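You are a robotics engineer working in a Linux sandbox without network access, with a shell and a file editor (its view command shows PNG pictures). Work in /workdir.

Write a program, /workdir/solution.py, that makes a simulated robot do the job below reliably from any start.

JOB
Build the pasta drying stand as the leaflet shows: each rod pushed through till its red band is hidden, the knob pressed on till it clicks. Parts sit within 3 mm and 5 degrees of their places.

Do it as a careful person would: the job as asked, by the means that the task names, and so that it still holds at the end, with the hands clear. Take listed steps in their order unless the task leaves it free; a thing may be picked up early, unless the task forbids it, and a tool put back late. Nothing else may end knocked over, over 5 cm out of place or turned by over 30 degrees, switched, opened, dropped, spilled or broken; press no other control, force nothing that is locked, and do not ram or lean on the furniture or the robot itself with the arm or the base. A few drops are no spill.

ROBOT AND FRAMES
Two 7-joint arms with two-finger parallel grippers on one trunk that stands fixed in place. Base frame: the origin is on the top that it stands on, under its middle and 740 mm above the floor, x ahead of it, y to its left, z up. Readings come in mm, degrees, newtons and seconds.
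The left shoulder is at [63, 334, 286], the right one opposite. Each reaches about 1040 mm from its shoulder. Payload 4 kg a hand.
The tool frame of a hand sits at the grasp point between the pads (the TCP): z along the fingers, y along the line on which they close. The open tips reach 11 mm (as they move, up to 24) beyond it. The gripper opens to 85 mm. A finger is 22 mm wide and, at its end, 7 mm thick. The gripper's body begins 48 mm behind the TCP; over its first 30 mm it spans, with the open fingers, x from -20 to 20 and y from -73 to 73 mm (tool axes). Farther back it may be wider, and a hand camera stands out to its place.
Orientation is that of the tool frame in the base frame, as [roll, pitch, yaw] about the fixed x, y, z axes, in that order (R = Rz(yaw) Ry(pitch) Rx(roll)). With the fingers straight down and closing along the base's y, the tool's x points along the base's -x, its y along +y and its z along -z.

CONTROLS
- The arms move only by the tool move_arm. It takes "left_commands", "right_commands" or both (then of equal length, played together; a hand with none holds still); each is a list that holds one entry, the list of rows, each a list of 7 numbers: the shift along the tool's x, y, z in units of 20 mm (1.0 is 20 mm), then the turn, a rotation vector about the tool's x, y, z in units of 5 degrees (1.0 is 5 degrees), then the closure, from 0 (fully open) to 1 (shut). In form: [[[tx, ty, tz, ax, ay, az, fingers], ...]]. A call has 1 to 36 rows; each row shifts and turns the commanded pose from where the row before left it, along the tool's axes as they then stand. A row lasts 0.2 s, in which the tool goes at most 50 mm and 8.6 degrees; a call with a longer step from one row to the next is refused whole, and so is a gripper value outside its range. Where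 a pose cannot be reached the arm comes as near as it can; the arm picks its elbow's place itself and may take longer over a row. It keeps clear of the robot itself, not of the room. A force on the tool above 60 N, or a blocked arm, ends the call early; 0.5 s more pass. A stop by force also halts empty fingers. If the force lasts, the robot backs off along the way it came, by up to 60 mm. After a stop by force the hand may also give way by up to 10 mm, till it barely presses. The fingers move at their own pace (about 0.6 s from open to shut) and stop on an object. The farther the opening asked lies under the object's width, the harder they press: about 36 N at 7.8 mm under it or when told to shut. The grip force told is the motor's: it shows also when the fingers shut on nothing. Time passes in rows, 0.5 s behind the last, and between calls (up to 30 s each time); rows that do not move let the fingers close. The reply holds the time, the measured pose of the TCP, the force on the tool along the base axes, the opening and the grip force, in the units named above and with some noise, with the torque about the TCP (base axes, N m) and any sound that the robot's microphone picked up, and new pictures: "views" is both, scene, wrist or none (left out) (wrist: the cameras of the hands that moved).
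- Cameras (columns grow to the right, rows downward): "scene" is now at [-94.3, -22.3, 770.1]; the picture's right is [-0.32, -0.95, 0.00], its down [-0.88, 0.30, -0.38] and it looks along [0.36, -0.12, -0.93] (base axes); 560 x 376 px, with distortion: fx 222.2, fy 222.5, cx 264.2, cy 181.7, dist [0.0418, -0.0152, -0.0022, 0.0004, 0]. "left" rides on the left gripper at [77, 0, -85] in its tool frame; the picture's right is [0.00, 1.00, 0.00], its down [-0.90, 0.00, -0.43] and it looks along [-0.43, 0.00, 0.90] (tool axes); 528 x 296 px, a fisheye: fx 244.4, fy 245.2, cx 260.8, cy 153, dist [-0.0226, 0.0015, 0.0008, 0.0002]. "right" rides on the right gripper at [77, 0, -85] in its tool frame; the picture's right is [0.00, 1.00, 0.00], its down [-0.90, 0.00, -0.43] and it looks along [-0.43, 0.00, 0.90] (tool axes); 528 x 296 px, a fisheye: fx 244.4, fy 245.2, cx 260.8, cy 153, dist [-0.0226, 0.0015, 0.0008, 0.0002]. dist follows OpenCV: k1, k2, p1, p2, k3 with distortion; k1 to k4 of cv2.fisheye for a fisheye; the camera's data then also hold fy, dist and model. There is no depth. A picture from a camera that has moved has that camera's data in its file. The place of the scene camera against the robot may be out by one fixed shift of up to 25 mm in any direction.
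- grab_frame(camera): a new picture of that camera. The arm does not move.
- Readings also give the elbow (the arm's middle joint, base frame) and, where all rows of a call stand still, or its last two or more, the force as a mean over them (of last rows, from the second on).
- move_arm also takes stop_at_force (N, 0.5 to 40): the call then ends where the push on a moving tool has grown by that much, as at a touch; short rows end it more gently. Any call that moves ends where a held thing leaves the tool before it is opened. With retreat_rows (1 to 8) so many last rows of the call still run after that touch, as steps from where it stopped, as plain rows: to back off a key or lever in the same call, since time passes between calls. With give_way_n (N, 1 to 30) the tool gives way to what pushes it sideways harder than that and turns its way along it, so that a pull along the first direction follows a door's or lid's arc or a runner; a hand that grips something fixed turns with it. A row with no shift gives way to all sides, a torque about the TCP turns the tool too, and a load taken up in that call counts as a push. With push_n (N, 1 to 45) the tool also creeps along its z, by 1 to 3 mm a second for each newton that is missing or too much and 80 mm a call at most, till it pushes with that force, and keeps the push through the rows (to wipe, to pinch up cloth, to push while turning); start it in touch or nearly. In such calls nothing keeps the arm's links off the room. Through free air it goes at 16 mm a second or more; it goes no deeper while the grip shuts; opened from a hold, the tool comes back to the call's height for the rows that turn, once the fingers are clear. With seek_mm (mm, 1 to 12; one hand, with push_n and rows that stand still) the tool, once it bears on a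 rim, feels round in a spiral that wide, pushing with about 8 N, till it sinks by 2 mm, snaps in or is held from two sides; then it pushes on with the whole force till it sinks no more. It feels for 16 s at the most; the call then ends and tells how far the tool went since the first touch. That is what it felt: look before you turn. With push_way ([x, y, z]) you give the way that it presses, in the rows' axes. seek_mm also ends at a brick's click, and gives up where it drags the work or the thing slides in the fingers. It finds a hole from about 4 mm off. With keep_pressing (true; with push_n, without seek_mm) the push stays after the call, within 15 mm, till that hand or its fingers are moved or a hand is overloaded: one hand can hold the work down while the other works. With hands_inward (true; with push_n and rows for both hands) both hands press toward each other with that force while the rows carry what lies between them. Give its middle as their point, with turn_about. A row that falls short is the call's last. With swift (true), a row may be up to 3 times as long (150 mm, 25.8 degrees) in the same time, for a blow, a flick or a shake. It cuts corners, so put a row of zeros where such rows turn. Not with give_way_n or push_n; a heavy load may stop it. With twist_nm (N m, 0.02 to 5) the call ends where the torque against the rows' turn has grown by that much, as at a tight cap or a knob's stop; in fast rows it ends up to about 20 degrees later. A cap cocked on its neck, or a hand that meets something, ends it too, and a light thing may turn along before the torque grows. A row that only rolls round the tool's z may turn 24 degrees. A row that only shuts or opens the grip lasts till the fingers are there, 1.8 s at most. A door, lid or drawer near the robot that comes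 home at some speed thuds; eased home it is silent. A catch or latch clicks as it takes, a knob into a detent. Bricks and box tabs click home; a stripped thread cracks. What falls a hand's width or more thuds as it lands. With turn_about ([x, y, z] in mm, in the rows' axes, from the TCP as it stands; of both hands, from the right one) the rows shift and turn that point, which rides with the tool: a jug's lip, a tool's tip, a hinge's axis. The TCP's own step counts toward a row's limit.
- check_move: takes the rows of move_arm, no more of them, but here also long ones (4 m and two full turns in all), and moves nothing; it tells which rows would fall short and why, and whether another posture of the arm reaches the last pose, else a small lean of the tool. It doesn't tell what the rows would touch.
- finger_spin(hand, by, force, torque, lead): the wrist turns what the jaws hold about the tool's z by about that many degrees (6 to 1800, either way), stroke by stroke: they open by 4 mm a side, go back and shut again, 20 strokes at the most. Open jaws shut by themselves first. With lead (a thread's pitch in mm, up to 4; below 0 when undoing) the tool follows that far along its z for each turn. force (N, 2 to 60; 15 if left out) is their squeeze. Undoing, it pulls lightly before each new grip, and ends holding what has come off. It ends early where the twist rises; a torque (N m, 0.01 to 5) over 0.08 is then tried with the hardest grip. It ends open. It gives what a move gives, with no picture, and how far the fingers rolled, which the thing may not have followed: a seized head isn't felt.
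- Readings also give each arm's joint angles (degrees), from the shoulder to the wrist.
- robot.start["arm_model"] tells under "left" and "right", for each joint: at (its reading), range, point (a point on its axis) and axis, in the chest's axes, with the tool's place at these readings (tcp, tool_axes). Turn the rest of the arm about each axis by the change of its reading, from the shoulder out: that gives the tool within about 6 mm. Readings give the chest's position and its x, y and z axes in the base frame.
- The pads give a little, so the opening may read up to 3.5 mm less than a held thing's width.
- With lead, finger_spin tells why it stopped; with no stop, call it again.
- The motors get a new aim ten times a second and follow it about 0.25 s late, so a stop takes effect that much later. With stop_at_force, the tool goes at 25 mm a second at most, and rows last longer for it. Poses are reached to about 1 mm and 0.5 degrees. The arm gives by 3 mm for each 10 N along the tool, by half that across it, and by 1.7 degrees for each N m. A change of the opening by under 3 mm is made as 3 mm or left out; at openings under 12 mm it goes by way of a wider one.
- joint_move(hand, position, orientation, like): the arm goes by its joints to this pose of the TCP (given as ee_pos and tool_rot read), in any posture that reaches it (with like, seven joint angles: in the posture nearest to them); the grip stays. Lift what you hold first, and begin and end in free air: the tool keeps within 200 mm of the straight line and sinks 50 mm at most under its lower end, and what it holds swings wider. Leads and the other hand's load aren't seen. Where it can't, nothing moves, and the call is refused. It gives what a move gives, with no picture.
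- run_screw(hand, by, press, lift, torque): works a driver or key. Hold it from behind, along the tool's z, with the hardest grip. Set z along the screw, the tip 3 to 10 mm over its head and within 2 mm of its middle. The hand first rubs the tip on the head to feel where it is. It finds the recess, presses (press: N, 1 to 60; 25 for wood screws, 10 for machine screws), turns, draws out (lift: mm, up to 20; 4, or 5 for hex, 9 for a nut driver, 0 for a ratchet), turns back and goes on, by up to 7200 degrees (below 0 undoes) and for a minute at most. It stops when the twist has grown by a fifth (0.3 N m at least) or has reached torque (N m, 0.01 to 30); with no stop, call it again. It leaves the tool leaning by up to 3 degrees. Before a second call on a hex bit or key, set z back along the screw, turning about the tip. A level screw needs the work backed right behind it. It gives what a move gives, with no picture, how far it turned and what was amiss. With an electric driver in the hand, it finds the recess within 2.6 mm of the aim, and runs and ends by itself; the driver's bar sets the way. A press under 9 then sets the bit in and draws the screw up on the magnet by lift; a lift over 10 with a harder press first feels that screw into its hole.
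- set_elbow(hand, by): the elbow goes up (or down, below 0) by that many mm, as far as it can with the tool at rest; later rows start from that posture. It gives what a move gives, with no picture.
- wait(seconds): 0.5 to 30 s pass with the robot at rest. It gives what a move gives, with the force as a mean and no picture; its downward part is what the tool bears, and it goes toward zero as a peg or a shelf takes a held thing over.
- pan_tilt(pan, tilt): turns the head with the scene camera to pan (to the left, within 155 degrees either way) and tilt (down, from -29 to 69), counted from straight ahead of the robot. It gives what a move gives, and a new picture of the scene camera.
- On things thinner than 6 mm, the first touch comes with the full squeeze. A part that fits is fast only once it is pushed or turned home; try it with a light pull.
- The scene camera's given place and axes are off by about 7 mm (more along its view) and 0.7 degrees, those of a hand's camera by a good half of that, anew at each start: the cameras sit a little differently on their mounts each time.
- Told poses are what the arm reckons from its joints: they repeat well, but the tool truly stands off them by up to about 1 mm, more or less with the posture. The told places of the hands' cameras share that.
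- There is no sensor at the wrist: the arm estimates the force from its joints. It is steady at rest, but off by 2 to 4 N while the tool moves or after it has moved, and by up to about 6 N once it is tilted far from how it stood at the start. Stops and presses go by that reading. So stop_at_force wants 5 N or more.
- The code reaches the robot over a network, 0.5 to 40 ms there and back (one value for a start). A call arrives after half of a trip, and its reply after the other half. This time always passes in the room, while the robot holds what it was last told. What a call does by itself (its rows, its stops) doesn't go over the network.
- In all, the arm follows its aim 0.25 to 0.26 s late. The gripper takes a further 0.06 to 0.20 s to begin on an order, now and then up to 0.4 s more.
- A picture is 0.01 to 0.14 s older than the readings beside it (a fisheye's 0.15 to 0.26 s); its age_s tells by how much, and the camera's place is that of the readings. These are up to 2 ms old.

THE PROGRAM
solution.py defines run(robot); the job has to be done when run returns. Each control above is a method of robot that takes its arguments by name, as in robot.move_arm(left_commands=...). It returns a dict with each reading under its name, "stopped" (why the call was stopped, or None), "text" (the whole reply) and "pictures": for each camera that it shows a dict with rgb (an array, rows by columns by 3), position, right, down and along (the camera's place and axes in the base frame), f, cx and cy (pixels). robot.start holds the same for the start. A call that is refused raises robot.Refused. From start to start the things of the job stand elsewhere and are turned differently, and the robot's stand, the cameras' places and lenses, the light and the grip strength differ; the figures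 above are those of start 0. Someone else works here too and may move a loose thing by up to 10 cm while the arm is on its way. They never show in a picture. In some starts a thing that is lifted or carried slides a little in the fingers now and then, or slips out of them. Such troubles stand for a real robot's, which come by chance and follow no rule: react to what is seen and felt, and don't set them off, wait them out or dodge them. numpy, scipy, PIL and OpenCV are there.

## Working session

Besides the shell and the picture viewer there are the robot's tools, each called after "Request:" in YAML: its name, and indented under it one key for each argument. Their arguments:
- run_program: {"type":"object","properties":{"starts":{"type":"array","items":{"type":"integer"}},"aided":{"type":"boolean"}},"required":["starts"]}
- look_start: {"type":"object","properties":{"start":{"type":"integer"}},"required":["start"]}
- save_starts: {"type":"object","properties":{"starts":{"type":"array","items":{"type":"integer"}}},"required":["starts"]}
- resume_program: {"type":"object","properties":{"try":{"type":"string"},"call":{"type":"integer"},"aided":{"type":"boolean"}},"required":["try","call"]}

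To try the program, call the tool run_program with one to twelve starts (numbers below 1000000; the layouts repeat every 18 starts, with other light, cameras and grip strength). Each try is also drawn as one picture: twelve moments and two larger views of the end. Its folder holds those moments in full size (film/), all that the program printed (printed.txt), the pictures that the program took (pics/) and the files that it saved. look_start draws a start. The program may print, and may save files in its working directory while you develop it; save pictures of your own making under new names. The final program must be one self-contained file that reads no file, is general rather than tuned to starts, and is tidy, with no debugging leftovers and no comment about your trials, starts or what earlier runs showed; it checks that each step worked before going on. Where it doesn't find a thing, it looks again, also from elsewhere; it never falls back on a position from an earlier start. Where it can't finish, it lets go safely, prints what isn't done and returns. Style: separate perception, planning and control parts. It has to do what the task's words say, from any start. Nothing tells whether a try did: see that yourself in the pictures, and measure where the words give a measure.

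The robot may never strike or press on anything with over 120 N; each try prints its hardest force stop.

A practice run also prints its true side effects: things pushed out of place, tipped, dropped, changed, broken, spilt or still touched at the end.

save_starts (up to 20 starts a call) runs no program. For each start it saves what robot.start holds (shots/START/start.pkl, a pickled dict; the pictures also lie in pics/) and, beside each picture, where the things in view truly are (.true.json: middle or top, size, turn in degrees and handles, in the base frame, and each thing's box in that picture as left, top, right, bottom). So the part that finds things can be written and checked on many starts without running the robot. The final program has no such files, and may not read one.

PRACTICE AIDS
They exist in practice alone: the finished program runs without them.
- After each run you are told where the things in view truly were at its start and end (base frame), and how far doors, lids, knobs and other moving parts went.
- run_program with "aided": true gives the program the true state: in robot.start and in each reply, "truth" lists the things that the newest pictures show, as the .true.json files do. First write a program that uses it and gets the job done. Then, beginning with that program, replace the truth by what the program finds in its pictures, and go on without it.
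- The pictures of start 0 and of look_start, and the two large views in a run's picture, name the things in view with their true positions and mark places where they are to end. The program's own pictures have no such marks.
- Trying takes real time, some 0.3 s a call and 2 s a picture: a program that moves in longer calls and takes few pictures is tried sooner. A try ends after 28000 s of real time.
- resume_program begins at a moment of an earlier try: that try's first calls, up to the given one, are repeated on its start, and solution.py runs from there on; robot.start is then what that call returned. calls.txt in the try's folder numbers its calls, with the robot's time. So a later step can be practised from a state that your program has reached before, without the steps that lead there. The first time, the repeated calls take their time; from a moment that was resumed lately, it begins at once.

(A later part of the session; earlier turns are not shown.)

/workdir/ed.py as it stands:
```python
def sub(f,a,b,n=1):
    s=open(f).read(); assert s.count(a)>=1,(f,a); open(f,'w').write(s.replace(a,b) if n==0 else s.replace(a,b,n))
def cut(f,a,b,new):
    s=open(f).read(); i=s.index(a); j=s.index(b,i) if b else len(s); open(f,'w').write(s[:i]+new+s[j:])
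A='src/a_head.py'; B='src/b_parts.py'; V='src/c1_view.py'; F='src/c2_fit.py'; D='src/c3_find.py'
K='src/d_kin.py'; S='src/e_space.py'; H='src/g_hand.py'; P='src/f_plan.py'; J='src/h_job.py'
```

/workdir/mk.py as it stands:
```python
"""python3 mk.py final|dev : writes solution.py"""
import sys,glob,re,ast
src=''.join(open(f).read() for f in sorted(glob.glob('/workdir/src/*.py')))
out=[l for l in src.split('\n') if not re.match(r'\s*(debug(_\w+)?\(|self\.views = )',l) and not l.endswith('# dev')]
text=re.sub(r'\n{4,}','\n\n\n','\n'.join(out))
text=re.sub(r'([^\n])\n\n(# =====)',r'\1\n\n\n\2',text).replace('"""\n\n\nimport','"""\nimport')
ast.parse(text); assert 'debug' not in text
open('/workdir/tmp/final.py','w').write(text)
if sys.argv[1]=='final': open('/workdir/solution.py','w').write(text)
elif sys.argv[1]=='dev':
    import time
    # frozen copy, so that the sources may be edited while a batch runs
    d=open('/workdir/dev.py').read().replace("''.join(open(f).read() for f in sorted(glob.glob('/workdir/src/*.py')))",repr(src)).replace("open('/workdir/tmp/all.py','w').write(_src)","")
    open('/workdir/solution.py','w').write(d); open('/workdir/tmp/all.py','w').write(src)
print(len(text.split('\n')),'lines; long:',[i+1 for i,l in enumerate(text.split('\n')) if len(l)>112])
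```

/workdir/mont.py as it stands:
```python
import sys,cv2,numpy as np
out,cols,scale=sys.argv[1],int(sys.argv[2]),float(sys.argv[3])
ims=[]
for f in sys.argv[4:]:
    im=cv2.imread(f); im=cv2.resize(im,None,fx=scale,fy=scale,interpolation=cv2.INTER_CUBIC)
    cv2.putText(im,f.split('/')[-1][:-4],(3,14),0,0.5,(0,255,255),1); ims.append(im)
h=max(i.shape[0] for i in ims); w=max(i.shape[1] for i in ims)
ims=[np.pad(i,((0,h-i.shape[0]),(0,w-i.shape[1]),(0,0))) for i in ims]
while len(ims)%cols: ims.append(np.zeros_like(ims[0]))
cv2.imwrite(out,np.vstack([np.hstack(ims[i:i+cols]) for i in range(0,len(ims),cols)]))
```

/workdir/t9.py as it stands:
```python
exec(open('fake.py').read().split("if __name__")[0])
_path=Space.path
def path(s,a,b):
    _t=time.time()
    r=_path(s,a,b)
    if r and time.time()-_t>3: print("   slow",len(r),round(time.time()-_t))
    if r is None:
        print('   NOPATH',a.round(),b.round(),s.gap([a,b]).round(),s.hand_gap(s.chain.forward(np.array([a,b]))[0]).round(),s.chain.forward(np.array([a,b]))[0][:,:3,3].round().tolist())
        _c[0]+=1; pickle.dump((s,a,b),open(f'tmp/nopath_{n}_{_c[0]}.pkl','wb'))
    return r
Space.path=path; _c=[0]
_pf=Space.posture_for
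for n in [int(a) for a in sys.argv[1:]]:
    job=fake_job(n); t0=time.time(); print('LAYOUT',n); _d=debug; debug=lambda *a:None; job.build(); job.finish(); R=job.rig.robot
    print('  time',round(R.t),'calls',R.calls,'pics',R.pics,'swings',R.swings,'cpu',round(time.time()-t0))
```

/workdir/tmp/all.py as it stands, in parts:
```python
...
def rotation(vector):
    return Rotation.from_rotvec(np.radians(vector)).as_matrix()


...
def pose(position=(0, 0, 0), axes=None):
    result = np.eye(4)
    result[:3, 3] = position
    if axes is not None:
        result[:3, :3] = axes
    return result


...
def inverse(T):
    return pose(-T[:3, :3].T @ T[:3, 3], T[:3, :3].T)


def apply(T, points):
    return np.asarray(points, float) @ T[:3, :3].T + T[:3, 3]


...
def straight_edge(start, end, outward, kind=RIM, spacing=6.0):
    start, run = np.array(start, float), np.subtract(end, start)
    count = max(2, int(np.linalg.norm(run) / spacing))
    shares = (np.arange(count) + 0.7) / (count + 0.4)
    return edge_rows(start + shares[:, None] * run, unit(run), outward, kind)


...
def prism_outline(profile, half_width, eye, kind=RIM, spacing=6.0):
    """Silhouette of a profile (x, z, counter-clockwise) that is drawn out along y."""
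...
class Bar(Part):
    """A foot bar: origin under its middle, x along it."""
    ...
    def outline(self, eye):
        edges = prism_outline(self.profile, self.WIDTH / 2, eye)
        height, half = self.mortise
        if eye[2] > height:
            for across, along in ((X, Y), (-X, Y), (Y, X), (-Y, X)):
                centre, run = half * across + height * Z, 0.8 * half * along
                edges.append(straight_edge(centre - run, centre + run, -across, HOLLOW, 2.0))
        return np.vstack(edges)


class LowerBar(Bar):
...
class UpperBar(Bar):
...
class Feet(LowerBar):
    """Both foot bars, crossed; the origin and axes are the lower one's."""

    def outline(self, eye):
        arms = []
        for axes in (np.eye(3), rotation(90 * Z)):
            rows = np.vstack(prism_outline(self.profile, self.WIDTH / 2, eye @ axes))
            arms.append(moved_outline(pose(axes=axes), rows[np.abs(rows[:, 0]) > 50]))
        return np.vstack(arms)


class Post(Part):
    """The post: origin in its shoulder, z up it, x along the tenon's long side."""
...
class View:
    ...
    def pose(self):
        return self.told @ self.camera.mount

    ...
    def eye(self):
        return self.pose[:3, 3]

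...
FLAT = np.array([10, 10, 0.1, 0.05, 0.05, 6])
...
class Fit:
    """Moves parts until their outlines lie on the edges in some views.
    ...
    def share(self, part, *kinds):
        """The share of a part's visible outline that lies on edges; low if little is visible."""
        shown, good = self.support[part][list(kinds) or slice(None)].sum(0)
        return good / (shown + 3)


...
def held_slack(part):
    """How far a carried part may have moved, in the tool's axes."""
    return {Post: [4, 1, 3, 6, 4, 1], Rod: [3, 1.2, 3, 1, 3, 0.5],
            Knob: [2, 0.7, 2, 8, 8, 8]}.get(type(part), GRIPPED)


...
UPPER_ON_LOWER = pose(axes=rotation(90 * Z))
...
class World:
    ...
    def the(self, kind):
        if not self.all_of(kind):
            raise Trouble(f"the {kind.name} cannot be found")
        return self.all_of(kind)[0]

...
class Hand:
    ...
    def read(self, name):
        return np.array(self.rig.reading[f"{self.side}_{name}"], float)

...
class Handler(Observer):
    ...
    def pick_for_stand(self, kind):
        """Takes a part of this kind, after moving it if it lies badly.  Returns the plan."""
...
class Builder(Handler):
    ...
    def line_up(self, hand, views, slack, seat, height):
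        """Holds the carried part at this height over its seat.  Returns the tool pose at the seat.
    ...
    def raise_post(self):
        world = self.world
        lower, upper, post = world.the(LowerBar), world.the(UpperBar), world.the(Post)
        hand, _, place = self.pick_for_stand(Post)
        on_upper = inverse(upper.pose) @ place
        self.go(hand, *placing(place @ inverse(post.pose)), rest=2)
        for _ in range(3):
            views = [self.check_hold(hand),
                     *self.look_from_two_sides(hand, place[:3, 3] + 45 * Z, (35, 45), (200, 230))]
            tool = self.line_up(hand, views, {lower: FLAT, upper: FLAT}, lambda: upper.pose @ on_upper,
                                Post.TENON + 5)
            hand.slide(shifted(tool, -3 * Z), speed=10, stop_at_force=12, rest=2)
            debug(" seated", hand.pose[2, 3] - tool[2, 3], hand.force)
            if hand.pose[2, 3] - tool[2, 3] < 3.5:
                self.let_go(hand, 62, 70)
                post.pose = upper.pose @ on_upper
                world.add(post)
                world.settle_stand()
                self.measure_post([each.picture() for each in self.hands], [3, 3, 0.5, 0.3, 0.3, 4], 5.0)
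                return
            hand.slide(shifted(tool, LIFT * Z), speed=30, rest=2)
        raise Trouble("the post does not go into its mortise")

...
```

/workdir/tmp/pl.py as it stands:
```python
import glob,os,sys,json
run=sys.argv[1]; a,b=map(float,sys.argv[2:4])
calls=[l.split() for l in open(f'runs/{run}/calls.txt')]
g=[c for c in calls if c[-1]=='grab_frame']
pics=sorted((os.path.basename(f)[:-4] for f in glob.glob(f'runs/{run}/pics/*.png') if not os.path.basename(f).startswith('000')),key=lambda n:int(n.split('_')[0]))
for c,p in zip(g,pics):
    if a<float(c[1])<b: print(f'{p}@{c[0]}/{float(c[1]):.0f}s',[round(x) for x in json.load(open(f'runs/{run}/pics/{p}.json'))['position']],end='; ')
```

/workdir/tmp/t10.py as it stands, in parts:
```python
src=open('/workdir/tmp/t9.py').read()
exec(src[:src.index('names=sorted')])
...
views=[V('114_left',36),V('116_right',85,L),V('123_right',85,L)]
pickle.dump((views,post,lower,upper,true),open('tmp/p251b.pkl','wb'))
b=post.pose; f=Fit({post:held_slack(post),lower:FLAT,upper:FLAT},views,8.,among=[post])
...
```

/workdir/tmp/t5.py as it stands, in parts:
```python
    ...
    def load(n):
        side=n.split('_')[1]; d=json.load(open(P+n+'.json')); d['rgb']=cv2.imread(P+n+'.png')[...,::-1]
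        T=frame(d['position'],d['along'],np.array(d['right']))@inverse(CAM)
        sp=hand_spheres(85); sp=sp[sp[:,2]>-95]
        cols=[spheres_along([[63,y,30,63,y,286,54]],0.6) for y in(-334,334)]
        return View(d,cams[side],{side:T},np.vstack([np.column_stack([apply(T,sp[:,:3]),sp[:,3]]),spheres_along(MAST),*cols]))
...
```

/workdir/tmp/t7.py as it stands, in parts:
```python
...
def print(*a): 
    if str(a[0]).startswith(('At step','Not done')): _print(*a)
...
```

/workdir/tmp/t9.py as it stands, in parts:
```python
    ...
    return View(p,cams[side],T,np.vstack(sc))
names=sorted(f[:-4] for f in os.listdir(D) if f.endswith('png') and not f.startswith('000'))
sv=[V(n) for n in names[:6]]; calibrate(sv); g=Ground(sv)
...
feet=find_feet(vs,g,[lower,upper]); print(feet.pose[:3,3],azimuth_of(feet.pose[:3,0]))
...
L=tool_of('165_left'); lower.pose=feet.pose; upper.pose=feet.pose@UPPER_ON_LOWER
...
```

View /workdir/tmp/m.png

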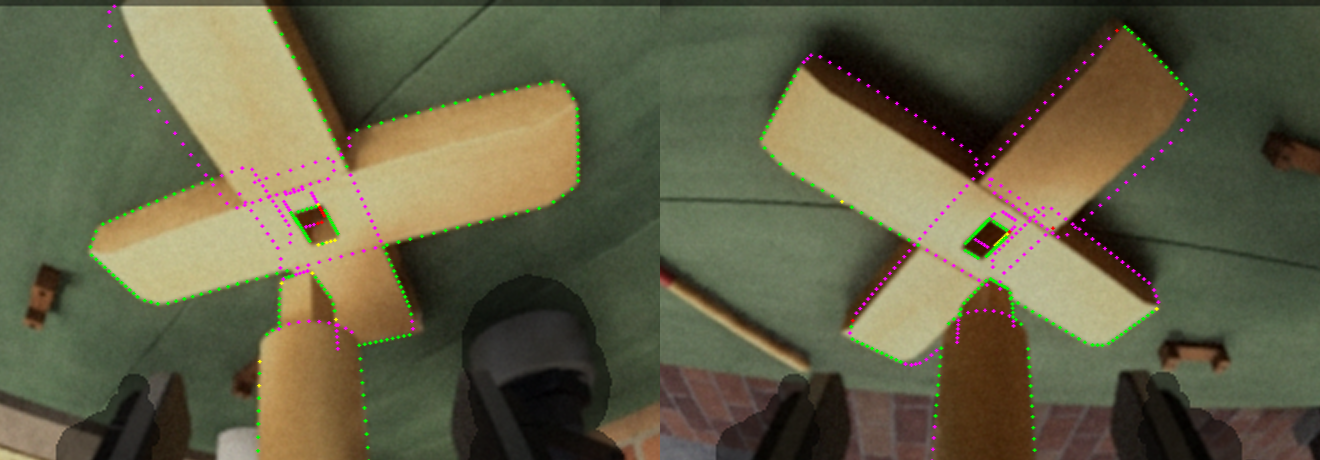

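```bash
cd /workdir; cat > tmp/e1.py <<'E'
from ed import *
sub(B,'''        edges = prism_outline(self.profile, self.WIDTH / 2, eye)
        height, half = self.mortise
        if eye[2] > height:
            for across, along in ((X, Y), (-X, Y), (Y, X), (-Y, X)):
                centre, run = half * across + height * Z, 0.8 * half * along
                edges.append(straight_edge(centre - run, centre + run, -across, HOLLOW, 2.0))
        return np.vstack(edges)
''','''        return np.vstack([*prism_outline(self.profile, self.WIDTH / 2, eye), *self.mortise_edges(eye)])

    def mortise_edges(self, eye):
        height, half = self.mortise
        if eye[2] > height:
            for across, along in ((X, Y), (-X, Y), (Y, X), (-Y, X)):
                centre, run = half * across + height * Z, 0.8 * half * along
                yield straight_edge(centre - run, centre + run, -across, HOLLOW, 2.0)
''')
sub(B,'''the origin and axes are the lower one's."""

''','''the origin and axes are the lower one's."""

    mortise = Bar.HEIGHT, LowerBar.mortise[1]

''')
sub(B,'''        return np.vstack(arms)
''','''        return np.vstack([*arms, *self.mortise_edges(eye)])
''')
sub(J,'''        lower, upper, post = world.the(LowerBar), world.the(UpperBar), world.the(Post)
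        hand, _, place = self.pick_for_stand(Post)
        on_upper = inverse(upper.pose) @ place
''','''        feet, post = Feet(world.the(LowerBar).pose), world.the(Post)
        hand, _, place = self.pick_for_stand(Post)
        on_feet = inverse(feet.pose) @ place
''')
sub(J,'''            tool = self.line_up(hand, views, {lower: FLAT, upper: FLAT}, lambda: upper.pose @ on_upper,
                                Post.TENON + 5)
''','''            tool = self.line_up(hand, views, {feet: FLAT}, lambda: feet.pose @ on_feet, Post.TENON + 5)
''')
sub(J,"post.pose = upper.pose @ on_upper","post.pose = feet.pose @ on_feet")
E
PYTHONPATH=. python3 tmp/e1.py
cat > tmp/t11.py <<'E'
src=open('/workdir/tmp/t9.py').read()
exec(src[:src.index('names=sorted')])
views,post,_,_,true=pickle.load(open('tmp/p251b.pkl','rb'))
rng=np.random.default_rng(0)
def trial(views,post,true,sd,n=14):
    old=[];new=[];sh=[]
    for i in range(n):
        g=true@pose(np.r_[rng.normal(0,sd,2),0],rotation(rng.normal(0,sd/2)*Z))
        p,l,u=copy.copy(post),LowerBar(g),UpperBar(g@UPPER_ON_LOWER)
        f=Fit({p:held_slack(p),l:FLAT,u:FLAT},views,8.,among=[p]); L=views[0].tools['left']
        old.append((*apply(inverse(u.pose@inverse(UPPER_ON_LOWER))@L@p.pose,-28*Z)[:2],np.linalg.norm(l.pose[:3,3]-u.pose[:3,3])))
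        p,ft=copy.copy(post),Feet(g); f=Fit({p:held_slack(p),ft:FLAT},views,8.,among=[p])
        new.append((*apply(inverse(ft.pose)@L@p.pose,-28*Z)[:2],f.share(ft),f.share(ft,HOLLOW)))
    print(np.c_[old,new].round(2))
trial(views,post,true,3.5)
E
python3 tmp/t11.py
```

```text
[[-4.24 -2.52  6.85 -4.28 -2.55  0.74  0.95]
 [-4.25 -2.52  6.85 -4.28 -2.55  0.74  0.95]
 [-4.24 -2.5   0.23 -4.28 -2.55  0.74  0.95]
 [-4.24 -2.52  6.85 -4.29 -2.55  0.74  0.95]
 [-4.1  -2.54  7.39 -4.28 -2.55  0.74  0.95]
 [-4.1  -2.53  7.4  -4.28 -2.55  0.74  0.95]
 [-4.25 -2.51  0.23 -4.29 -2.55  0.74  0.95]
 [-4.24 -2.52  6.86 -4.28 -2.55  0.74  0.95]
 [-4.24 -2.52  3.24 -4.28 -2.54  0.74  0.95]
 [-4.24 -2.52  6.85 -4.28 -2.55  0.74  0.95]
 [-4.23 -2.52  3.25 -4.28 -2.55  0.74  0.95]
 [-4.24 -2.52  6.86 -4.28 -2.55  0.74  0.95]
 [-4.24 -2.52  6.85 -4.28 -2.55  0.74  0.95]
 [-4.24 -2.52  6.86 -4.28 -2.54  0.74  0.95]]
```

```bash
cd /workdir; python3 tmp/pl.py 057_start245 50 230; echo; echo;  python3 tmp/pl.py 057_start288 150 290; echo; echo; python3 tmp/pl.py 057_start245 760 900
```

```text
018_left@14/59s [48, -180, 200]; 030_left@24/77s [269, 129, 451]; 033_left@26/80s [300, 288, 381]; 035_left@28/84s [399, 229, 361]; 038_right@30/90s [269, -569, 449]; 040_right@32/94s [329, -280, 379]; 043_right@34/98s [399, -430, 359]; 046_left@36/112s [-28, -223, 201]; 053_left@42/120s [-27, -221, 176]; 055_left@44/124s [178, -39, 175]; 064_left@51/134s [269, 129, 450]; 066_left@53/138s [299, 289, 380]; 069_left@55/141s [400, 229, 360]; 071_right@57/148s [269, -570, 449]; 075_right@60/153s [329, -280, 379]; 077_right@62/157s [399, -430, 359]; 080_right@64/168s [228, 34, 199]; 086_right@70/177s [227, 35, 174]; 089_right@72/180s [298, -71, 174]; 091_right@74/182s [297, -72, 134]; 094_right@77/186s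 [298, -72, 110]; 099_left@81/197s [170, 159, 205]; 106_left@87/205s [169, 160, 180]; 110_left@90/214s [338, -33, 287]; 112_right@92/218s [382, -230, 189]; 114_right@94/224s [219, -251, 189]; 117_right@96/226s [219, -251, 189]; 

077_left@61/155s [219, -27, 201]; 084_left@67/163s [219, -27, 177]; 099_left@80/190s [270, 129, 451]; 101_left@82/193s [300, 289, 380]; 104_left@84/197s [400, 228, 361]; 106_right@86/203s [270, -570, 449]; 111_right@90/209s [329, -281, 379]; 113_right@92/213s [399, -431, 359]; 116_right@94/227s [95, 77, 199]; 122_right@100/236s [95, 78, 174]; 126_right@103/245s [359, -198, 174]; 128_right@105/247s [360, -198, 134]; 131_right@108/251s [360, -198, 109]; 138_right@114/267s [270, 161, 205]; 145_right@120/275s [267, 160, 180]; 

504_left@461/767s [271, 129, 451]; 506_left@463/770s [299, 289, 380]; 508_left@465/774s [400, 229, 360]; 510_right@467/777s [269, -570, 449]; 512_right@469/783s [421, -281, 378]; 514_right@471/786s [400, -430, 359]; 516_left@473/796s [122, -70, 362]; 526_left@483/805s [167, -72, 327]; 531_right@487/815s [54, -671, 200]; 537_right@493/823s [57, -672, 174]; 541_left@497/846s [126, -62, 362]; 552_left@507/856s [167, -72, 328]; 553_right@508/856s [502, -457, 434]; 554_left@509/856s [167, -72, 328]; 556_left@511/858s [167, -72, 328]; 558_left@513/859s [167, -72, 328]; 562_right@517/866s [428, -350, 396]; 563_left@518/866s [167, -72, 328]; 565_left@520/872s [167, -72, 328]; 568_left@523/874s [167, -72, 328]; 571_left@526/877s [167, -72, 328]; 575_left@530/882s [118, -115, 368]; 586_left@540/897s [164, -71, 333]; 
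```

```bash
cd /workdir; R=runs/057_start; python3 mont.py tmp/m.png 3 0.8 ${R}245/pics/{030_left,046_left,053_left,055_left,064_left,075_right}.png ${R}288/pics/{077_left,084_left,099_left}.png; sed -n '42,52p' ${R}245/calls.txt | tr '\n' ';'
```

```text
42 120.5 s grab_frame;43 123.5 s move_arm;44 123.6 s grab_frame;45 124.8 s move_arm;46 126.7 s move_arm;47 127.8 s move_arm;48 129.0 s move_arm;49 132.7 s joint_move;50 134.1 s move_arm;51 134.1 s grab_frame;52 137.5 s move_arm;
```

View /workdir/tmp/m.png

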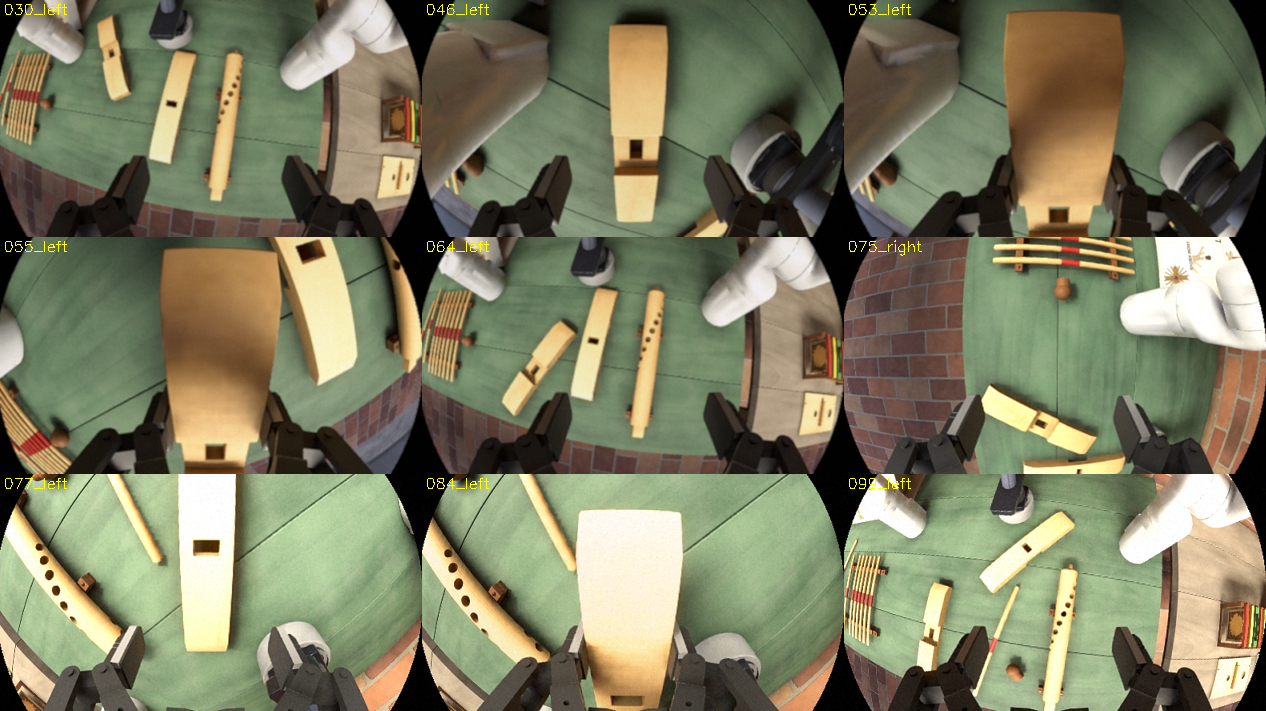

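```bash
cd /workdir; python3 mk.py final; cp solution.py tmp/final_v8.py; rm -rf src_v8; cp -r src src_v8; diff tmp/final_v7.py solution.py; (OMP_NUM_THREADS=1 python3 fake.py 0 3 7 17 > tmp/o1.txt 2>&1 & OMP_NUM_THREADS=1 python3 fake.py 1 9 10 13 > tmp/o2.txt 2>&1; wait; grep -h -E "LAYOUT|At step|Not done|built|Error" tmp/o1.txt tmp/o2.txt | tr '\n' ' ')
```

```text
2835 lines; long: []
230c230,232
<         edges = prism_outline(self.profile, self.WIDTH / 2, eye)
---
>         return np.vstack([*prism_outline(self.profile, self.WIDTH / 2, eye), *self.mortise_edges(eye)])
> 
>     def mortise_edges(self, eye):
235,236c237
<                 edges.append(straight_edge(centre - run, centre + run, -across, HOLLOW, 2.0))
<         return np.vstack(edges)
---
>                 yield straight_edge(centre - run, centre + run, -across, HOLLOW, 2.0)
255a257,258
>     mortise = Bar.HEIGHT, LowerBar.mortise[1]
> 
261c264
<         return np.vstack(arms)
---
>         return np.vstack([*arms, *self.mortise_edges(eye)])
2496c2499
<         lower, upper, post = world.the(LowerBar), world.the(UpperBar), world.the(Post)
---
>         feet, post = Feet(world.the(LowerBar).pose), world.the(Post)
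2498c2501
<         on_upper = inverse(upper.pose) @ place
---
>         on_feet = inverse(feet.pose) @ place
2503,2504c2506
<             tool = self.line_up(hand, views, {lower: FLAT, upper: FLAT}, lambda: upper.pose @ on_upper,
<                                 Post.TENON + 5)
---
>             tool = self.line_up(hand, views, {feet: FLAT}, lambda: feet.pose @ on_feet, Post.TENON + 5)
2508c2510
<                 post.pose = upper.pose @ on_upper
---
>                 post.pose = feet.pose @ on_feet
LAYOUT 0 The stand is built. LAYOUT 3 The stand is built. LAYOUT 7 The stand is built. LAYOUT 17 At step 13: the left arm has no free path to [  76. -191.  110.]. The stand is built. LAYOUT 1 The stand is built. LAYOUT 9 The stand is built. LAYOUT 10 The stand is built. LAYOUT 13 The stand is built. 
```

Request:
run_program:
  starts: [269,287,253,254,255,256,258,259,260,263,264,265]

```text
start 269: the program ran to its end; ended at 1048 s after 585 calls; force stops 0; side effects: none; picture: runs/058_start269/film.png
truly, at the start (base frame, mm): lower foot bar middle [187.0, -203.0, 15.0], turned 92.0 degrees; upper foot bar middle [348.0, -45.0, 15.0], turned 80.0 degrees; drilled post middle [219.0, 162.0, 27.0], turned 90.0 degrees; drying rod middle [173.0, -769.0, 6.0], turned 175.0 degrees; drying rod middle [225.0, -627.0, 18.0], turned 180.0 degrees; drying rod middle [225.0, -598.0, 18.0], turned 180.0 degrees; drying rod middle [225.0, -569.0, 18.0], turned 180.0 degrees; drying rod middle [261.0, -220.0, 6.0], turned -90.0 degrees; drying rod middle [225.0, -512.0, 18.0], turned 180.0 degrees; drying rod middle [225.0, -483.0, 18.0], turned 180.0 degrees; drying rod middle [225.0, -454.0, 18.0], turned 180.0 degrees; drying rod middle [225.0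, -425.0, 18.0], turned 180.0 degrees; acorn knob middle [100.0, -220.0, 17.0], turned -52.0 degrees
truly, at the end (base frame, mm): lower foot bar middle [238.0, -26.0, 15.0], turned 158.0 degrees; upper foot bar middle [238.0, -26.0, 15.0], turned -112.0 degrees; drilled post middle [238.0, -26.0, 174.0], turned -24.0 degrees; drying rod middle [238.0, -26.0, 311.0], turned 136.0 degrees; drying rod middle [239.0, -26.0, 291.0], turned 117.0 degrees; drying rod middle [239.0, -26.0, 271.0], turned 97.0 degrees; drying rod middle [239.0, -26.0, 251.0], turned 76.0 degrees; drying rod middle [237.0, -26.0, 151.0], turned -24.0 degrees; drying rod middle [238.0, -26.0, 231.0], turned 56.0 degrees; drying rod middle [238.0, -25.0, 211.0], turned 37.0 degrees; drying rod middle [239.0, -25.0, 191.0], turned 17.0 degrees; drying rod middle [239.0, -25.0, 171.0], turned -4.0 degrees; acorn knob middle [238.0, -26.0, 353.0], turned 31.0 degrees; brood frame middle [135.0, 711.0, 65.0], turned 90.0 degrees
At step 13: the left arm has no free path to [  75. -192.  110.].
At step 13: the left arm has no free path to [  76. -191.  110.].
At step 13: the left arm has no free path to [  76. -192.  110.].
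The stand is built.

start 287: the program ran to its end; ended at 1068 s after 582 calls; force stops 0; side effects: none; picture: runs/058_start287/film.png
truly, at the start (base frame, mm): lower foot bar middle [187.0, -203.0, 15.0], turned 92.0 degrees; upper foot bar middle [348.0, -45.0, 15.0], turned 80.0 degrees; drilled post middle [219.0, 162.0, 27.0], turned 90.0 degrees; drying rod middle [173.0, -769.0, 6.0], turned 175.0 degrees; drying rod middle [225.0, -626.0, 18.0], turned -180.0 degrees; drying rod middle [225.0, -597.0, 18.0], turned -180.0 degrees; drying rod middle [225.0, -568.0, 18.0], turned -180.0 degrees; drying rod middle [261.0, -220.0, 6.0], turned -90.0 degrees; drying rod middle [225.0, -512.0, 18.0], turned 180.0 degrees; drying rod middle [225.0, -483.0, 18.0], turned 180.0 degrees; drying rod middle [225.0, -454.0, 18.0], turned 180.0 degrees; drying rod middle [225.0, -425.0, 18.0], turned 180.0 degrees; acorn knob middle [100.0, -220.0, 17.0], turned -52.0 degrees
truly, at the end (base frame, mm): lower foot bar middle [230.0, -20.0, 15.0], turned 158.0 degrees; upper foot bar middle [230.0, -20.0, 15.0], turned -112.0 degrees; drilled post middle [230.0, -20.0, 174.0], turned -24.0 degrees; drying rod middle [231.0, -20.0, 311.0], turned 136.0 degrees; drying rod middle [231.0, -20.0, 291.0], turned 116.0 degrees; drying rod middle [231.0, -20.0, 271.0], turned 96.0 degrees; drying rod middle [230.0, -20.0, 251.0], turned 76.0 degrees; drying rod middle [230.0, -20.0, 151.0], turned -24.0 degrees; drying rod middle [230.0, -20.0, 231.0], turned 56.0 degrees; drying rod middle [230.0, -20.0, 211.0], turned 36.0 degrees; drying rod middle [230.0, -20.0, 191.0], turned 16.0 degrees; drying rod middle [229.0, -20.0, 171.0], turned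 -4.0 degrees; acorn knob middle [230.0, -20.0, 353.0], turned 29.0 degrees; brood frame middle [135.0, 711.0, 65.0], turned 90.0 degrees
At step 13: the left arm has no free path to [  75. -191.  110.].
At step 13: the left arm has no free path to [  75. -190.  110.].
At step 13: the left arm has no free path to [  76. -191.  110.].
The stand is built.

start 253: the program ran to its end; ended at 946 s after 556 calls; force stops 0; side effects: none; picture: runs/058_start253/film.png
truly, at the start (base frame, mm): lower foot bar middle [312.0, 63.0, 15.0], turned -90.0 degrees; upper foot bar middle [142.0, 489.0, 15.0], turned 4.0 degrees; drilled post middle [269.0, 412.0, 27.0], turned 90.0 degrees; drying rod middle [275.0, -407.0, 18.0], turned 180.0 degrees; drying rod middle [275.0, -377.0, 18.0], turned 180.0 degrees; drying rod middle [275.0, -348.0, 18.0], turned 180.0 degrees; drying rod middle [315.0, -486.0, 6.0], turned 169.0 degrees; drying rod middle [275.0, -291.0, 18.0], turned 180.0 degrees; drying rod middle [275.0, -262.0, 18.0], turned 180.0 degrees; drying rod middle [275.0, -233.0, 18.0], turned 180.0 degrees; drying rod middle [152.0, -97.0, 6.0], turned -180.0 degrees; drying rod middle [403.0, 17.0, 6.0], turned -105.0 degrees; acorn knob middle [228.0, 153.0, 17.0], turned 142.0 degrees
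truly, at the end (base frame, mm): lower foot bar middle [227.0, 11.0, 15.0], turned -21.0 degrees; upper foot bar middle [227.0, 11.0, 15.0], turned 69.0 degrees; drilled post middle [227.0, 11.0, 174.0], turned -22.0 degrees; drying rod middle [227.0, 11.0, 271.0], turned 98.0 degrees; drying rod middle [227.0, 10.0, 251.0], turned 78.0 degrees; drying rod middle [227.0, 11.0, 231.0], turned 58.0 degrees; drying rod middle [228.0, 11.0, 291.0], turned 118.0 degrees; drying rod middle [227.0, 11.0, 211.0], turned 38.0 degrees; drying rod middle [227.0, 11.0, 191.0], turned 18.0 degrees; drying rod middle [227.0, 11.0, 171.0], turned -2.0 degrees; drying rod middle [227.0, 10.0, 311.0], turned 138.0 degrees; drying rod middle [227.0, 10.0, 151.0], turned -22.0 degrees; acorn knob middle [227.0, 11.0, 353.0], turned 26.0 degrees
At step 1: the rod is not where it was.
The stand is built.

start 254: the program ran to its end; ended at 867 s after 529 calls; force stops 0; side effects: none; picture: runs/058_start254/film.png
truly, at the start (base frame, mm): lower foot bar middle [248.0, -190.0, 15.0], turned 74.0 degrees; upper foot bar middle [216.0, 62.0, 15.0], turned 170.0 degrees; drilled post middle [319.0, 162.0, 27.0], turned 90.0 degrees; drying rod middle [325.0, -657.0, 18.0], turned 180.0 degrees; drying rod middle [325.0, -627.0, 18.0], turned 180.0 degrees; drying rod middle [325.0, -598.0, 18.0], turned 180.0 degrees; drying rod middle [325.0, -569.0, 18.0], turned 180.0 degrees; drying rod middle [325.0, -541.0, 18.0], turned 180.0 degrees; drying rod middle [325.0, -512.0, 18.0], turned 180.0 degrees; drying rod middle [325.0, -483.0, 18.0], turned 180.0 degrees; drying rod middle [325.0, -734.0, 6.0], turned -6.0 degrees; drying rod middle [440.0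, -312.0, 6.0], turned 67.0 degrees; acorn knob middle [455.0, -64.0, 17.0], turned 45.0 degrees
truly, at the end (base frame, mm): lower foot bar middle [307.0, -95.0, 15.0], turned 144.0 degrees; upper foot bar middle [308.0, -95.0, 15.0], turned -126.0 degrees; drilled post middle [308.0, -95.0, 174.0], turned -37.0 degrees; drying rod middle [307.0, -94.0, 291.0], turned 103.0 degrees; drying rod middle [308.0, -95.0, 271.0], turned 83.0 degrees; drying rod middle [309.0, -95.0, 251.0], turned 63.0 degrees; drying rod middle [308.0, -94.0, 231.0], turned 43.0 degrees; drying rod middle [307.0, -95.0, 211.0], turned 23.0 degrees; drying rod middle [309.0, -95.0, 191.0], turned 3.0 degrees; drying rod middle [308.0, -96.0, 171.0], turned -17.0 degrees; drying rod middle [307.0, -95.0, 311.0], turned -57.0 degrees; drying rod middle [308.0, -96.0, 151.0], turned 143.0 degrees; acorn knob middle [308.0, -95.0, 353.0], turned 86.0 degrees; brood frame middle [235.0, 711.0, 65.0], turned 90.0 degrees
The stand is built.

start 255: the program ran to its end; ended at 1066 s after 608 calls; force stops 0; side effects: none; picture: runs/058_start255/film.png
truly, at the start (base frame, mm): lower foot bar middle [222.0, -181.0, 15.0], turned -70.0 degrees; upper foot bar middle [270.0, 72.0, 15.0], turned -7.0 degrees; drilled post middle [319.0, 162.0, 27.0], turned 90.0 degrees; drying rod middle [325.0, -657.0, 18.0], turned 180.0 degrees; drying rod middle [325.0, -627.0, 18.0], turned 180.0 degrees; drying rod middle [325.0, -598.0, 18.0], turned 180.0 degrees; drying rod middle [325.0, -569.0, 18.0], turned 180.0 degrees; drying rod middle [325.0, -541.0, 18.0], turned 180.0 degrees; drying rod middle [325.0, -512.0, 18.0], turned 180.0 degrees; drying rod middle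 [325.0, -483.0, 18.0], turned 180.0 degrees; drying rod middle [325.0, -454.0, 18.0], turned 180.0 degrees; drying rod middle [325.0, -425.0, 18.0], turned 180.0 degrees; acorn knob middle [367.0, -294.0, 17.0], turned -21.0 degrees
truly, at the end (base frame, mm): lower foot bar middle [238.0, -79.0, 15.0], turned -28.0 degrees; upper foot bar middle [239.0, -79.0, 15.0], turned 62.0 degrees; drilled post middle [238.0, -79.0, 174.0], turned -30.0 degrees; drying rod middle [238.0, -80.0, 311.0], turned 131.0 degrees; drying rod middle [239.0, -79.0, 291.0], turned 110.0 degrees; drying rod middle [238.0, -79.0, 271.0], turned 90.0 degrees; drying rod middle [239.0, -80.0, 251.0], turned 70.0 degrees; drying rod middle [238.0, -79.0, 231.0], turned 50.0 degrees; drying rod middle [238.0, -80.0, 211.0], turned 30.0 degrees; drying rod middle [238.0, -79.0, 191.0], turned 10.0 degrees; drying rod middle [237.0, -79.0, 171.0], turned -10.0 degrees; drying rod middle [239.0, -79.0, 151.0], turned -30.0 degrees; acorn knob middle [238.0, -79.0, 353.0], turned -36.0 degrees; brood frame middle [235.0, 711.0, 65.0], turned 90.0 degrees
At step 1: the left arm was stopped on its way (stopped in row 16 (left hand): the held thing left the tool; the commanded pose is now the measured one).
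At step 2: the fingers met something at the upper foot bar.
At step 2: the upper foot bar did not come along.
The stand is built.

start 256: the program ran to its end; ended at 879 s after 524 calls; force stops 0; side effects: none; picture: runs/058_start256/film.png
truly, at the start (base frame, mm): lower foot bar middle [180.0, -237.0, 15.0], turned 88.0 degrees; upper foot bar middle [194.0, 30.0, 15.0], turned 16.0 degrees; drilled post middle [219.0, 162.0, 27.0], turned 90.0 degrees; drying rod middle [225.0, -657.0, 18.0], turned 180.0 degrees; drying rod middle [222.0, -761.0, 6.0], turned 167.0 degrees; drying rod middle [225.0, -598.0, 18.0], turned 180.0 degrees; drying rod middle [225.0, -569.0, 18.0], turned 180.0 degrees; drying rod middle [225.0, -541.0, 18.0], turned 180.0 degrees; drying rod middle [225.0, -512.0, 18.0], turned 180.0 degrees; drying rod middle [225.0, -483.0, 18.0], turned 180.0 degrees; drying rod middle [324.0, -206.0, 6.0], turned 116.0 degrees; drying rod middle [225.0, -425.0, 18.0], turned 180.0 degrees; acorn knob middle [10.0, -168.0, 17.0], turned 30.0 degrees
truly, at the end (base frame, mm): lower foot bar middle [280.0, -89.0, 15.0], turned 147.0 degrees; upper foot bar middle [280.0, -89.0, 15.0], turned -123.0 degrees; drilled post middle [280.0, -89.0, 174.0], turned -34.0 degrees; drying rod middle [280.0, -90.0, 271.0], turned 87.0 degrees; drying rod middle [280.0, -91.0, 291.0], turned 106.0 degrees; drying rod middle [280.0, -90.0, 251.0], turned 67.0 degrees; drying rod middle [280.0, -89.0, 231.0], turned 47.0 degrees; drying rod middle [280.0, -90.0, 211.0], turned 26.0 degrees; drying rod middle [280.0, -89.0, 191.0], turned 7.0 degrees; drying rod middle [280.0, -89.0, 171.0], turned -13.0 degrees; drying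 rod middle [279.0, -89.0, 311.0], turned 127.0 degrees; drying rod middle [280.0, -89.0, 151.0], turned -33.0 degrees; acorn knob middle [280.0, -89.0, 353.0], turned 34.0 degrees; brood frame middle [135.0, 711.0, 65.0], turned 90.0 degrees
The stand is built.

start 258: the program ran to its end; ended at 834 s after 509 calls; force stops 0; side effects: none; picture: runs/058_start258/film.png
truly, at the start (base frame, mm): lower foot bar middle [193.0, -135.0, 15.0], turned 160.0 degrees; upper foot bar middle [276.0, 126.0, 15.0], turned 172.0 degrees; drilled post middle [219.0, 212.0, 27.0], turned 90.0 degrees; drying rod middle [225.0, -607.0, 18.0], turned 180.0 degrees; drying rod middle [225.0, -577.0, 18.0], turned 180.0 degrees; drying rod middle [225.0, -548.0, 18.0], turned 180.0 degrees; drying rod middle [225.0, -519.0, 18.0], turned 180.0 degrees; drying rod middle [241.0, -695.0, 6.0], turned -5.0 degrees; drying rod middle [225.0, -462.0, 18.0], turned 180.0 degrees; drying rod middle [225.0, -433.0, 18.0], turned 180.0 degrees; drying rod middle [225.0, -404.0, 18.0], turned 180.0 degrees; drying rod middle [242.0, -245.0, 6.0], turned -2.0 degrees; acorn knob middle [165.0, -21.0, 17.0], turned 155.0 degrees
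truly, at the end (base frame, mm): lower foot bar middle [277.0, -88.0, 15.0], turned 145.0 degrees; upper foot bar middle [277.0, -88.0, 15.0], turned -125.0 degrees; drilled post middle [277.0, -88.0, 174.0], turned -37.0 degrees; drying rod middle [277.0, -88.0, 291.0], turned 104.0 degrees; drying rod middle [277.0, -89.0, 271.0], turned 83.0 degrees; drying rod middle [278.0, -88.0, 251.0], turned 63.0 degrees; drying rod middle [277.0, -89.0, 231.0], turned 43.0 degrees; drying rod middle [278.0, -88.0, 311.0], turned -57.0 degrees; drying rod middle [277.0, -88.0, 211.0], turned 24.0 degrees; drying rod middle [277.0, -88.0, 191.0], turned 4.0 degrees; drying rod middle [277.0, -88.0, 171.0], turned -16.0 degrees; drying rod middle [277.0, -87.0, 151.0], turned 143.0 degrees; acorn knob middle [277.0, -88.0, 353.0], turned -21.0 degrees
The stand is built.

start 259: the program ran to its end; ended at 911 s after 534 calls; force stops 0; side effects: none; picture: runs/058_start259/film.png
truly, at the start (base frame, mm): lower foot bar middle [171.0, -208.0, 15.0], turned 102.0 degrees; upper foot bar middle [212.0, 32.0, 15.0], turned -16.0 degrees; drilled post middle [219.0, 162.0, 27.0], turned 90.0 degrees; drying rod middle [247.0, -717.0, 6.0], turned 11.0 degrees; drying rod middle [225.0, -627.0, 18.0], turned 180.0 degrees; drying rod middle [225.0, -598.0, 18.0], turned 180.0 degrees; drying rod middle [225.0, -569.0, 18.0], turned 180.0 degrees; drying rod middle [225.0, -541.0, 18.0], turned 180.0 degrees; drying rod middle [225.0, -512.0, 18.0], turned 180.0 degrees; drying rod middle [225.0, -483.0, 18.0], turned 180.0 degrees; drying rod middle [225.0, -454.0, 18.0], turned 180.0 degrees; drying rod middle [225.0, -425.0, 18.0], turned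 180.0 degrees; acorn knob middle [303.0, -194.0, 17.0], turned -13.0 degrees
truly, at the end (base frame, mm): lower foot bar middle [278.0, -121.0, 15.0], turned 142.0 degrees; upper foot bar middle [278.0, -121.0, 15.0], turned 52.0 degrees; drilled post middle [278.0, -121.0, 174.0], turned -40.0 degrees; drying rod middle [278.0, -121.0, 311.0], turned -60.0 degrees; drying rod middle [278.0, -120.0, 291.0], turned 101.0 degrees; drying rod middle [279.0, -121.0, 271.0], turned 81.0 degrees; drying rod middle [279.0, -120.0, 251.0], turned 60.0 degrees; drying rod middle [278.0, -121.0, 231.0], turned 41.0 degrees; drying rod middle [279.0, -120.0, 211.0], turned 21.0 degrees; drying rod middle [279.0, -121.0, 191.0], turned 1.0 degrees; drying rod middle [278.0, -121.0, 171.0], turned -19.0 degrees; drying rod middle [278.0, -120.0, 151.0], turned -40.0 degrees; acorn knob middle [278.0, -121.0, 353.0], turned 50.0 degrees; brood frame middle [135.0, 711.0, 65.0], turned 90.0 degrees
At step 1: the knob is not where it was.
The stand is built.

start 260: the program ran to its end; ended at 861 s after 525 calls; force stops 0; side effects: none; picture: runs/058_start260/film.png
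truly, at the start (base frame, mm): lower foot bar middle [165.0, -232.0, 15.0], turned -1.0 degrees; upper foot bar middle [236.0, -2.0, 15.0], turned 134.0 degrees; drilled post middle [269.0, 162.0, 27.0], turned 90.0 degrees; drying rod middle [275.0, -657.0, 18.0], turned 180.0 degrees; drying rod middle [275.0, -627.0, 18.0], turned 180.0 degrees; drying rod middle [260.0, -754.0, 6.0], turned -153.0 degrees; drying rod middle [275.0, -569.0, 18.0], turned 180.0 degrees; drying rod middle [275.0, -541.0, 18.0], turned 180.0 degrees; drying rod middle [275.0, -512.0, 18.0], turned 180.0 degrees; drying rod middle [275.0, -483.0, 18.0], turned 180.0 degrees; drying rod middle [275.0, -454.0, 18.0], turned 180.0 degrees; drying rod middle [293.0, -356.0, 6.0], turned 3.0 degrees; acorn knob middle [360.0, -150.0, 17.0], turned 90.0 degrees
truly, at the end (base frame, mm): lower foot bar middle [327.0, -190.0, 15.0], turned 124.0 degrees; upper foot bar middle [327.0, -190.0, 15.0], turned -146.0 degrees; drilled post middle [327.0, -190.0, 174.0], turned -58.0 degrees; drying rod middle [327.0, -189.0, 291.0], turned 83.0 degrees; drying rod middle [328.0, -189.0, 271.0], turned 62.0 degrees; drying rod middle [326.0, -189.0, 311.0], turned -78.0 degrees; drying rod middle [328.0, -189.0, 251.0], turned 43.0 degrees; drying rod middle [328.0, -189.0, 231.0], turned 22.0 degrees; drying rod middle [328.0, -189.0, 211.0], turned 3.0 degrees; drying rod middle [328.0, -190.0, 191.0], turned -17.0 degrees; drying rod middle [327.0, -190.0, 171.0], turned -38.0 degrees; drying rod middle [327.0, -191.0, 151.0], turned 122.0 degrees; acorn knob middle [327.0, -190.0, 353.0], turned 64.0 degrees
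The stand is built.

start 263: the program ran to its end; ended at 837 s after 499 calls; force stops 0; side effects: none; picture: runs/058_start263/film.png
truly, at the start (base frame, mm): lower foot bar middle [77.0, -161.0, 15.0], turned 31.0 degrees; upper foot bar middle [196.0, 37.0, 15.0], turned -4.0 degrees; drilled post middle [219.0, 162.0, 27.0], turned 90.0 degrees; drying rod middle [245.0, -739.0, 6.0], turned 167.0 degrees; drying rod middle [201.0, -657.0, 18.0], turned 0.0 degrees; drying rod middle [225.0, -598.0, 18.0], turned 180.0 degrees; drying rod middle [225.0, -569.0, 18.0], turned 180.0 degrees; drying rod middle [225.0, -541.0, 18.0], turned 180.0 degrees; drying rod middle [225.0, -512.0, 18.0], turned 180.0 degrees; drying rod middle [225.0, -483.0, 18.0], turned 180.0 degrees; drying rod middle [225.0, -454.0, 18.0], turned 180.0 degrees; drying rod middle [225.0, -425.0, 18.0], turned 180.0 degrees; acorn knob middle [239.0, -367.0, 17.0], turned -92.0 degrees; leaflet middle [-117.0, -528.0, 133.0], turned 88.0 degrees
truly, at the end (base frame, mm): lower foot bar middle [279.0, -98.0, 15.0], turned 144.0 degrees; upper foot bar middle [279.0, -98.0, 15.0], turned -126.0 degrees; drilled post middle [279.0, -98.0, 174.0], turned -37.0 degrees; drying rod middle [280.0, -98.0, 291.0], turned 103.0 degrees; drying rod middle [279.0, -98.0, 311.0], turned 124.0 degrees; drying rod middle [279.0, -98.0, 271.0], turned 83.0 degrees; drying rod middle [280.0, -99.0, 251.0], turned 63.0 degrees; drying rod middle [279.0, -98.0, 231.0], turned 43.0 degrees; drying rod middle [280.0, -97.0, 211.0], turned 23.0 degrees; drying rod middle [279.0, -98.0, 191.0], turned 3.0 degrees; drying rod middle [279.0, -98.0, 171.0], turned -17.0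 degrees; drying rod middle [280.0, -98.0, 151.0], turned -37.0 degrees; acorn knob middle [279.0, -98.0, 353.0], turned -44.0 degrees; brood frame middle [135.0, 711.0, 65.0], turned 90.0 degrees
The stand is built.

start 264: the program ran to its end; ended at 987 s after 571 calls; force stops 0; side effects: none; picture: runs/058_start264/film.png
truly, at the start (base frame, mm): lower foot bar middle [104.0, -227.0, 15.0], turned 2.0 degrees; upper foot bar middle [288.0, -36.0, 15.0], turned -119.0 degrees; drilled post middle [219.0, 162.0, 27.0], turned 90.0 degrees; drying rod middle [228.0, -734.0, 6.0], turned -173.0 degrees; drying rod middle [225.0, -627.0, 18.0], turned 180.0 degrees; drying rod middle [225.0, -598.0, 18.0], turned 180.0 degrees; drying rod middle [225.0, -569.0, 18.0], turned 180.0 degrees; drying rod middle [225.0, -541.0, 18.0], turned 180.0 degrees; drying rod middle [225.0, -512.0, 18.0], turned 180.0 degrees; drying rod middle [225.0, -483.0, 18.0], turned 180.0 degrees; drying rod middle [225.0, -454.0, 18.0], turned 180.0 degrees; drying rod middle [225.0, -425.0, 18.0], turned 180.0 degrees; acorn knob middle [357.0, -311.0, 17.0], turned -39.0 degrees
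truly, at the end (base frame, mm): lower foot bar middle [276.0, -78.0, 15.0], turned 146.0 degrees; upper foot bar middle [276.0, -78.0, 15.0], turned 56.0 degrees; drilled post middle [276.0, -78.0, 174.0], turned -36.0 degrees; drying rod middle [276.0, -77.0, 291.0], turned 103.0 degrees; drying rod middle [277.0, -77.0, 311.0], turned 125.0 degrees; drying rod middle [277.0, -78.0, 271.0], turned 85.0 degrees; drying rod middle [276.0, -78.0, 251.0], turned 64.0 degrees; drying rod middle [276.0, -77.0, 231.0], turned 44.0 degrees; drying rod middle [276.0, -77.0, 211.0], turned 25.0 degrees; drying rod middle [277.0, -78.0, 191.0], turned 5.0 degrees; drying rod middle [277.0, -78.0, 171.0], turned -15.0 degrees; drying rod middle [276.0, -78.0, 151.0], turned -35.0 degrees; acorn knob middle [276.0, -78.0, 353.0], turned -42.0 degrees; brood frame middle [135.0, 711.0, 65.0], turned 90.0 degrees
At step 11: the rod did not come along.
The stand is built.

start 265: the program ran to its end; ended at 821 s after 506 calls; force stops 0; side effects: none; picture: runs/058_start265/film.png
truly, at the start (base frame, mm): lower foot bar middle [178.0, 75.0, 15.0], turned -73.0 degrees; upper foot bar middle [408.0, 107.0, 15.0], turned -75.0 degrees; drilled post middle [269.0, 412.0, 27.0], turned 90.0 degrees; drying rod middle [275.0, -407.0, 18.0], turned 180.0 degrees; drying rod middle [275.0, -377.0, 18.0], turned 180.0 degrees; drying rod middle [275.0, -348.0, 18.0], turned 180.0 degrees; drying rod middle [225.0, -510.0, 6.0], turned -160.0 degrees; drying rod middle [275.0, -291.0, 18.0], turned 180.0 degrees; drying rod middle [275.0, -262.0, 18.0], turned 180.0 degrees; drying rod middle [275.0, -233.0, 18.0], turned 180.0 degrees; drying rod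 middle [275.0, -204.0, 18.0], turned 180.0 degrees; drying rod middle [275.0, -138.0, 6.0], turned 4.0 degrees; acorn knob middle [351.0, 479.0, 17.0], turned -51.0 degrees
truly, at the end (base frame, mm): lower foot bar middle [295.0, 22.0, 15.0], turned -24.0 degrees; upper foot bar middle [295.0, 22.0, 15.0], turned 66.0 degrees; drilled post middle [295.0, 22.0, 174.0], turned -26.0 degrees; drying rod middle [295.0, 22.0, 291.0], turned 115.0 degrees; drying rod middle [296.0, 22.0, 271.0], turned 94.0 degrees; drying rod middle [296.0, 22.0, 251.0], turned 74.0 degrees; drying rod middle [296.0, 22.0, 311.0], turned 134.0 degrees; drying rod middle [295.0, 22.0, 231.0], turned 55.0 degrees; drying rod middle [295.0, 22.0, 211.0], turned 34.0 degrees; drying rod middle [296.0, 23.0, 191.0], turned 14.0 degrees; drying rod middle [296.0, 23.0, 171.0], turned -6.0 degrees; drying rod middle [295.0, 22.0, 151.0], turned 154.0 degrees; acorn knob middle [295.0, 22.0, 353.0], turned 42.0 degrees
The stand is built.
```

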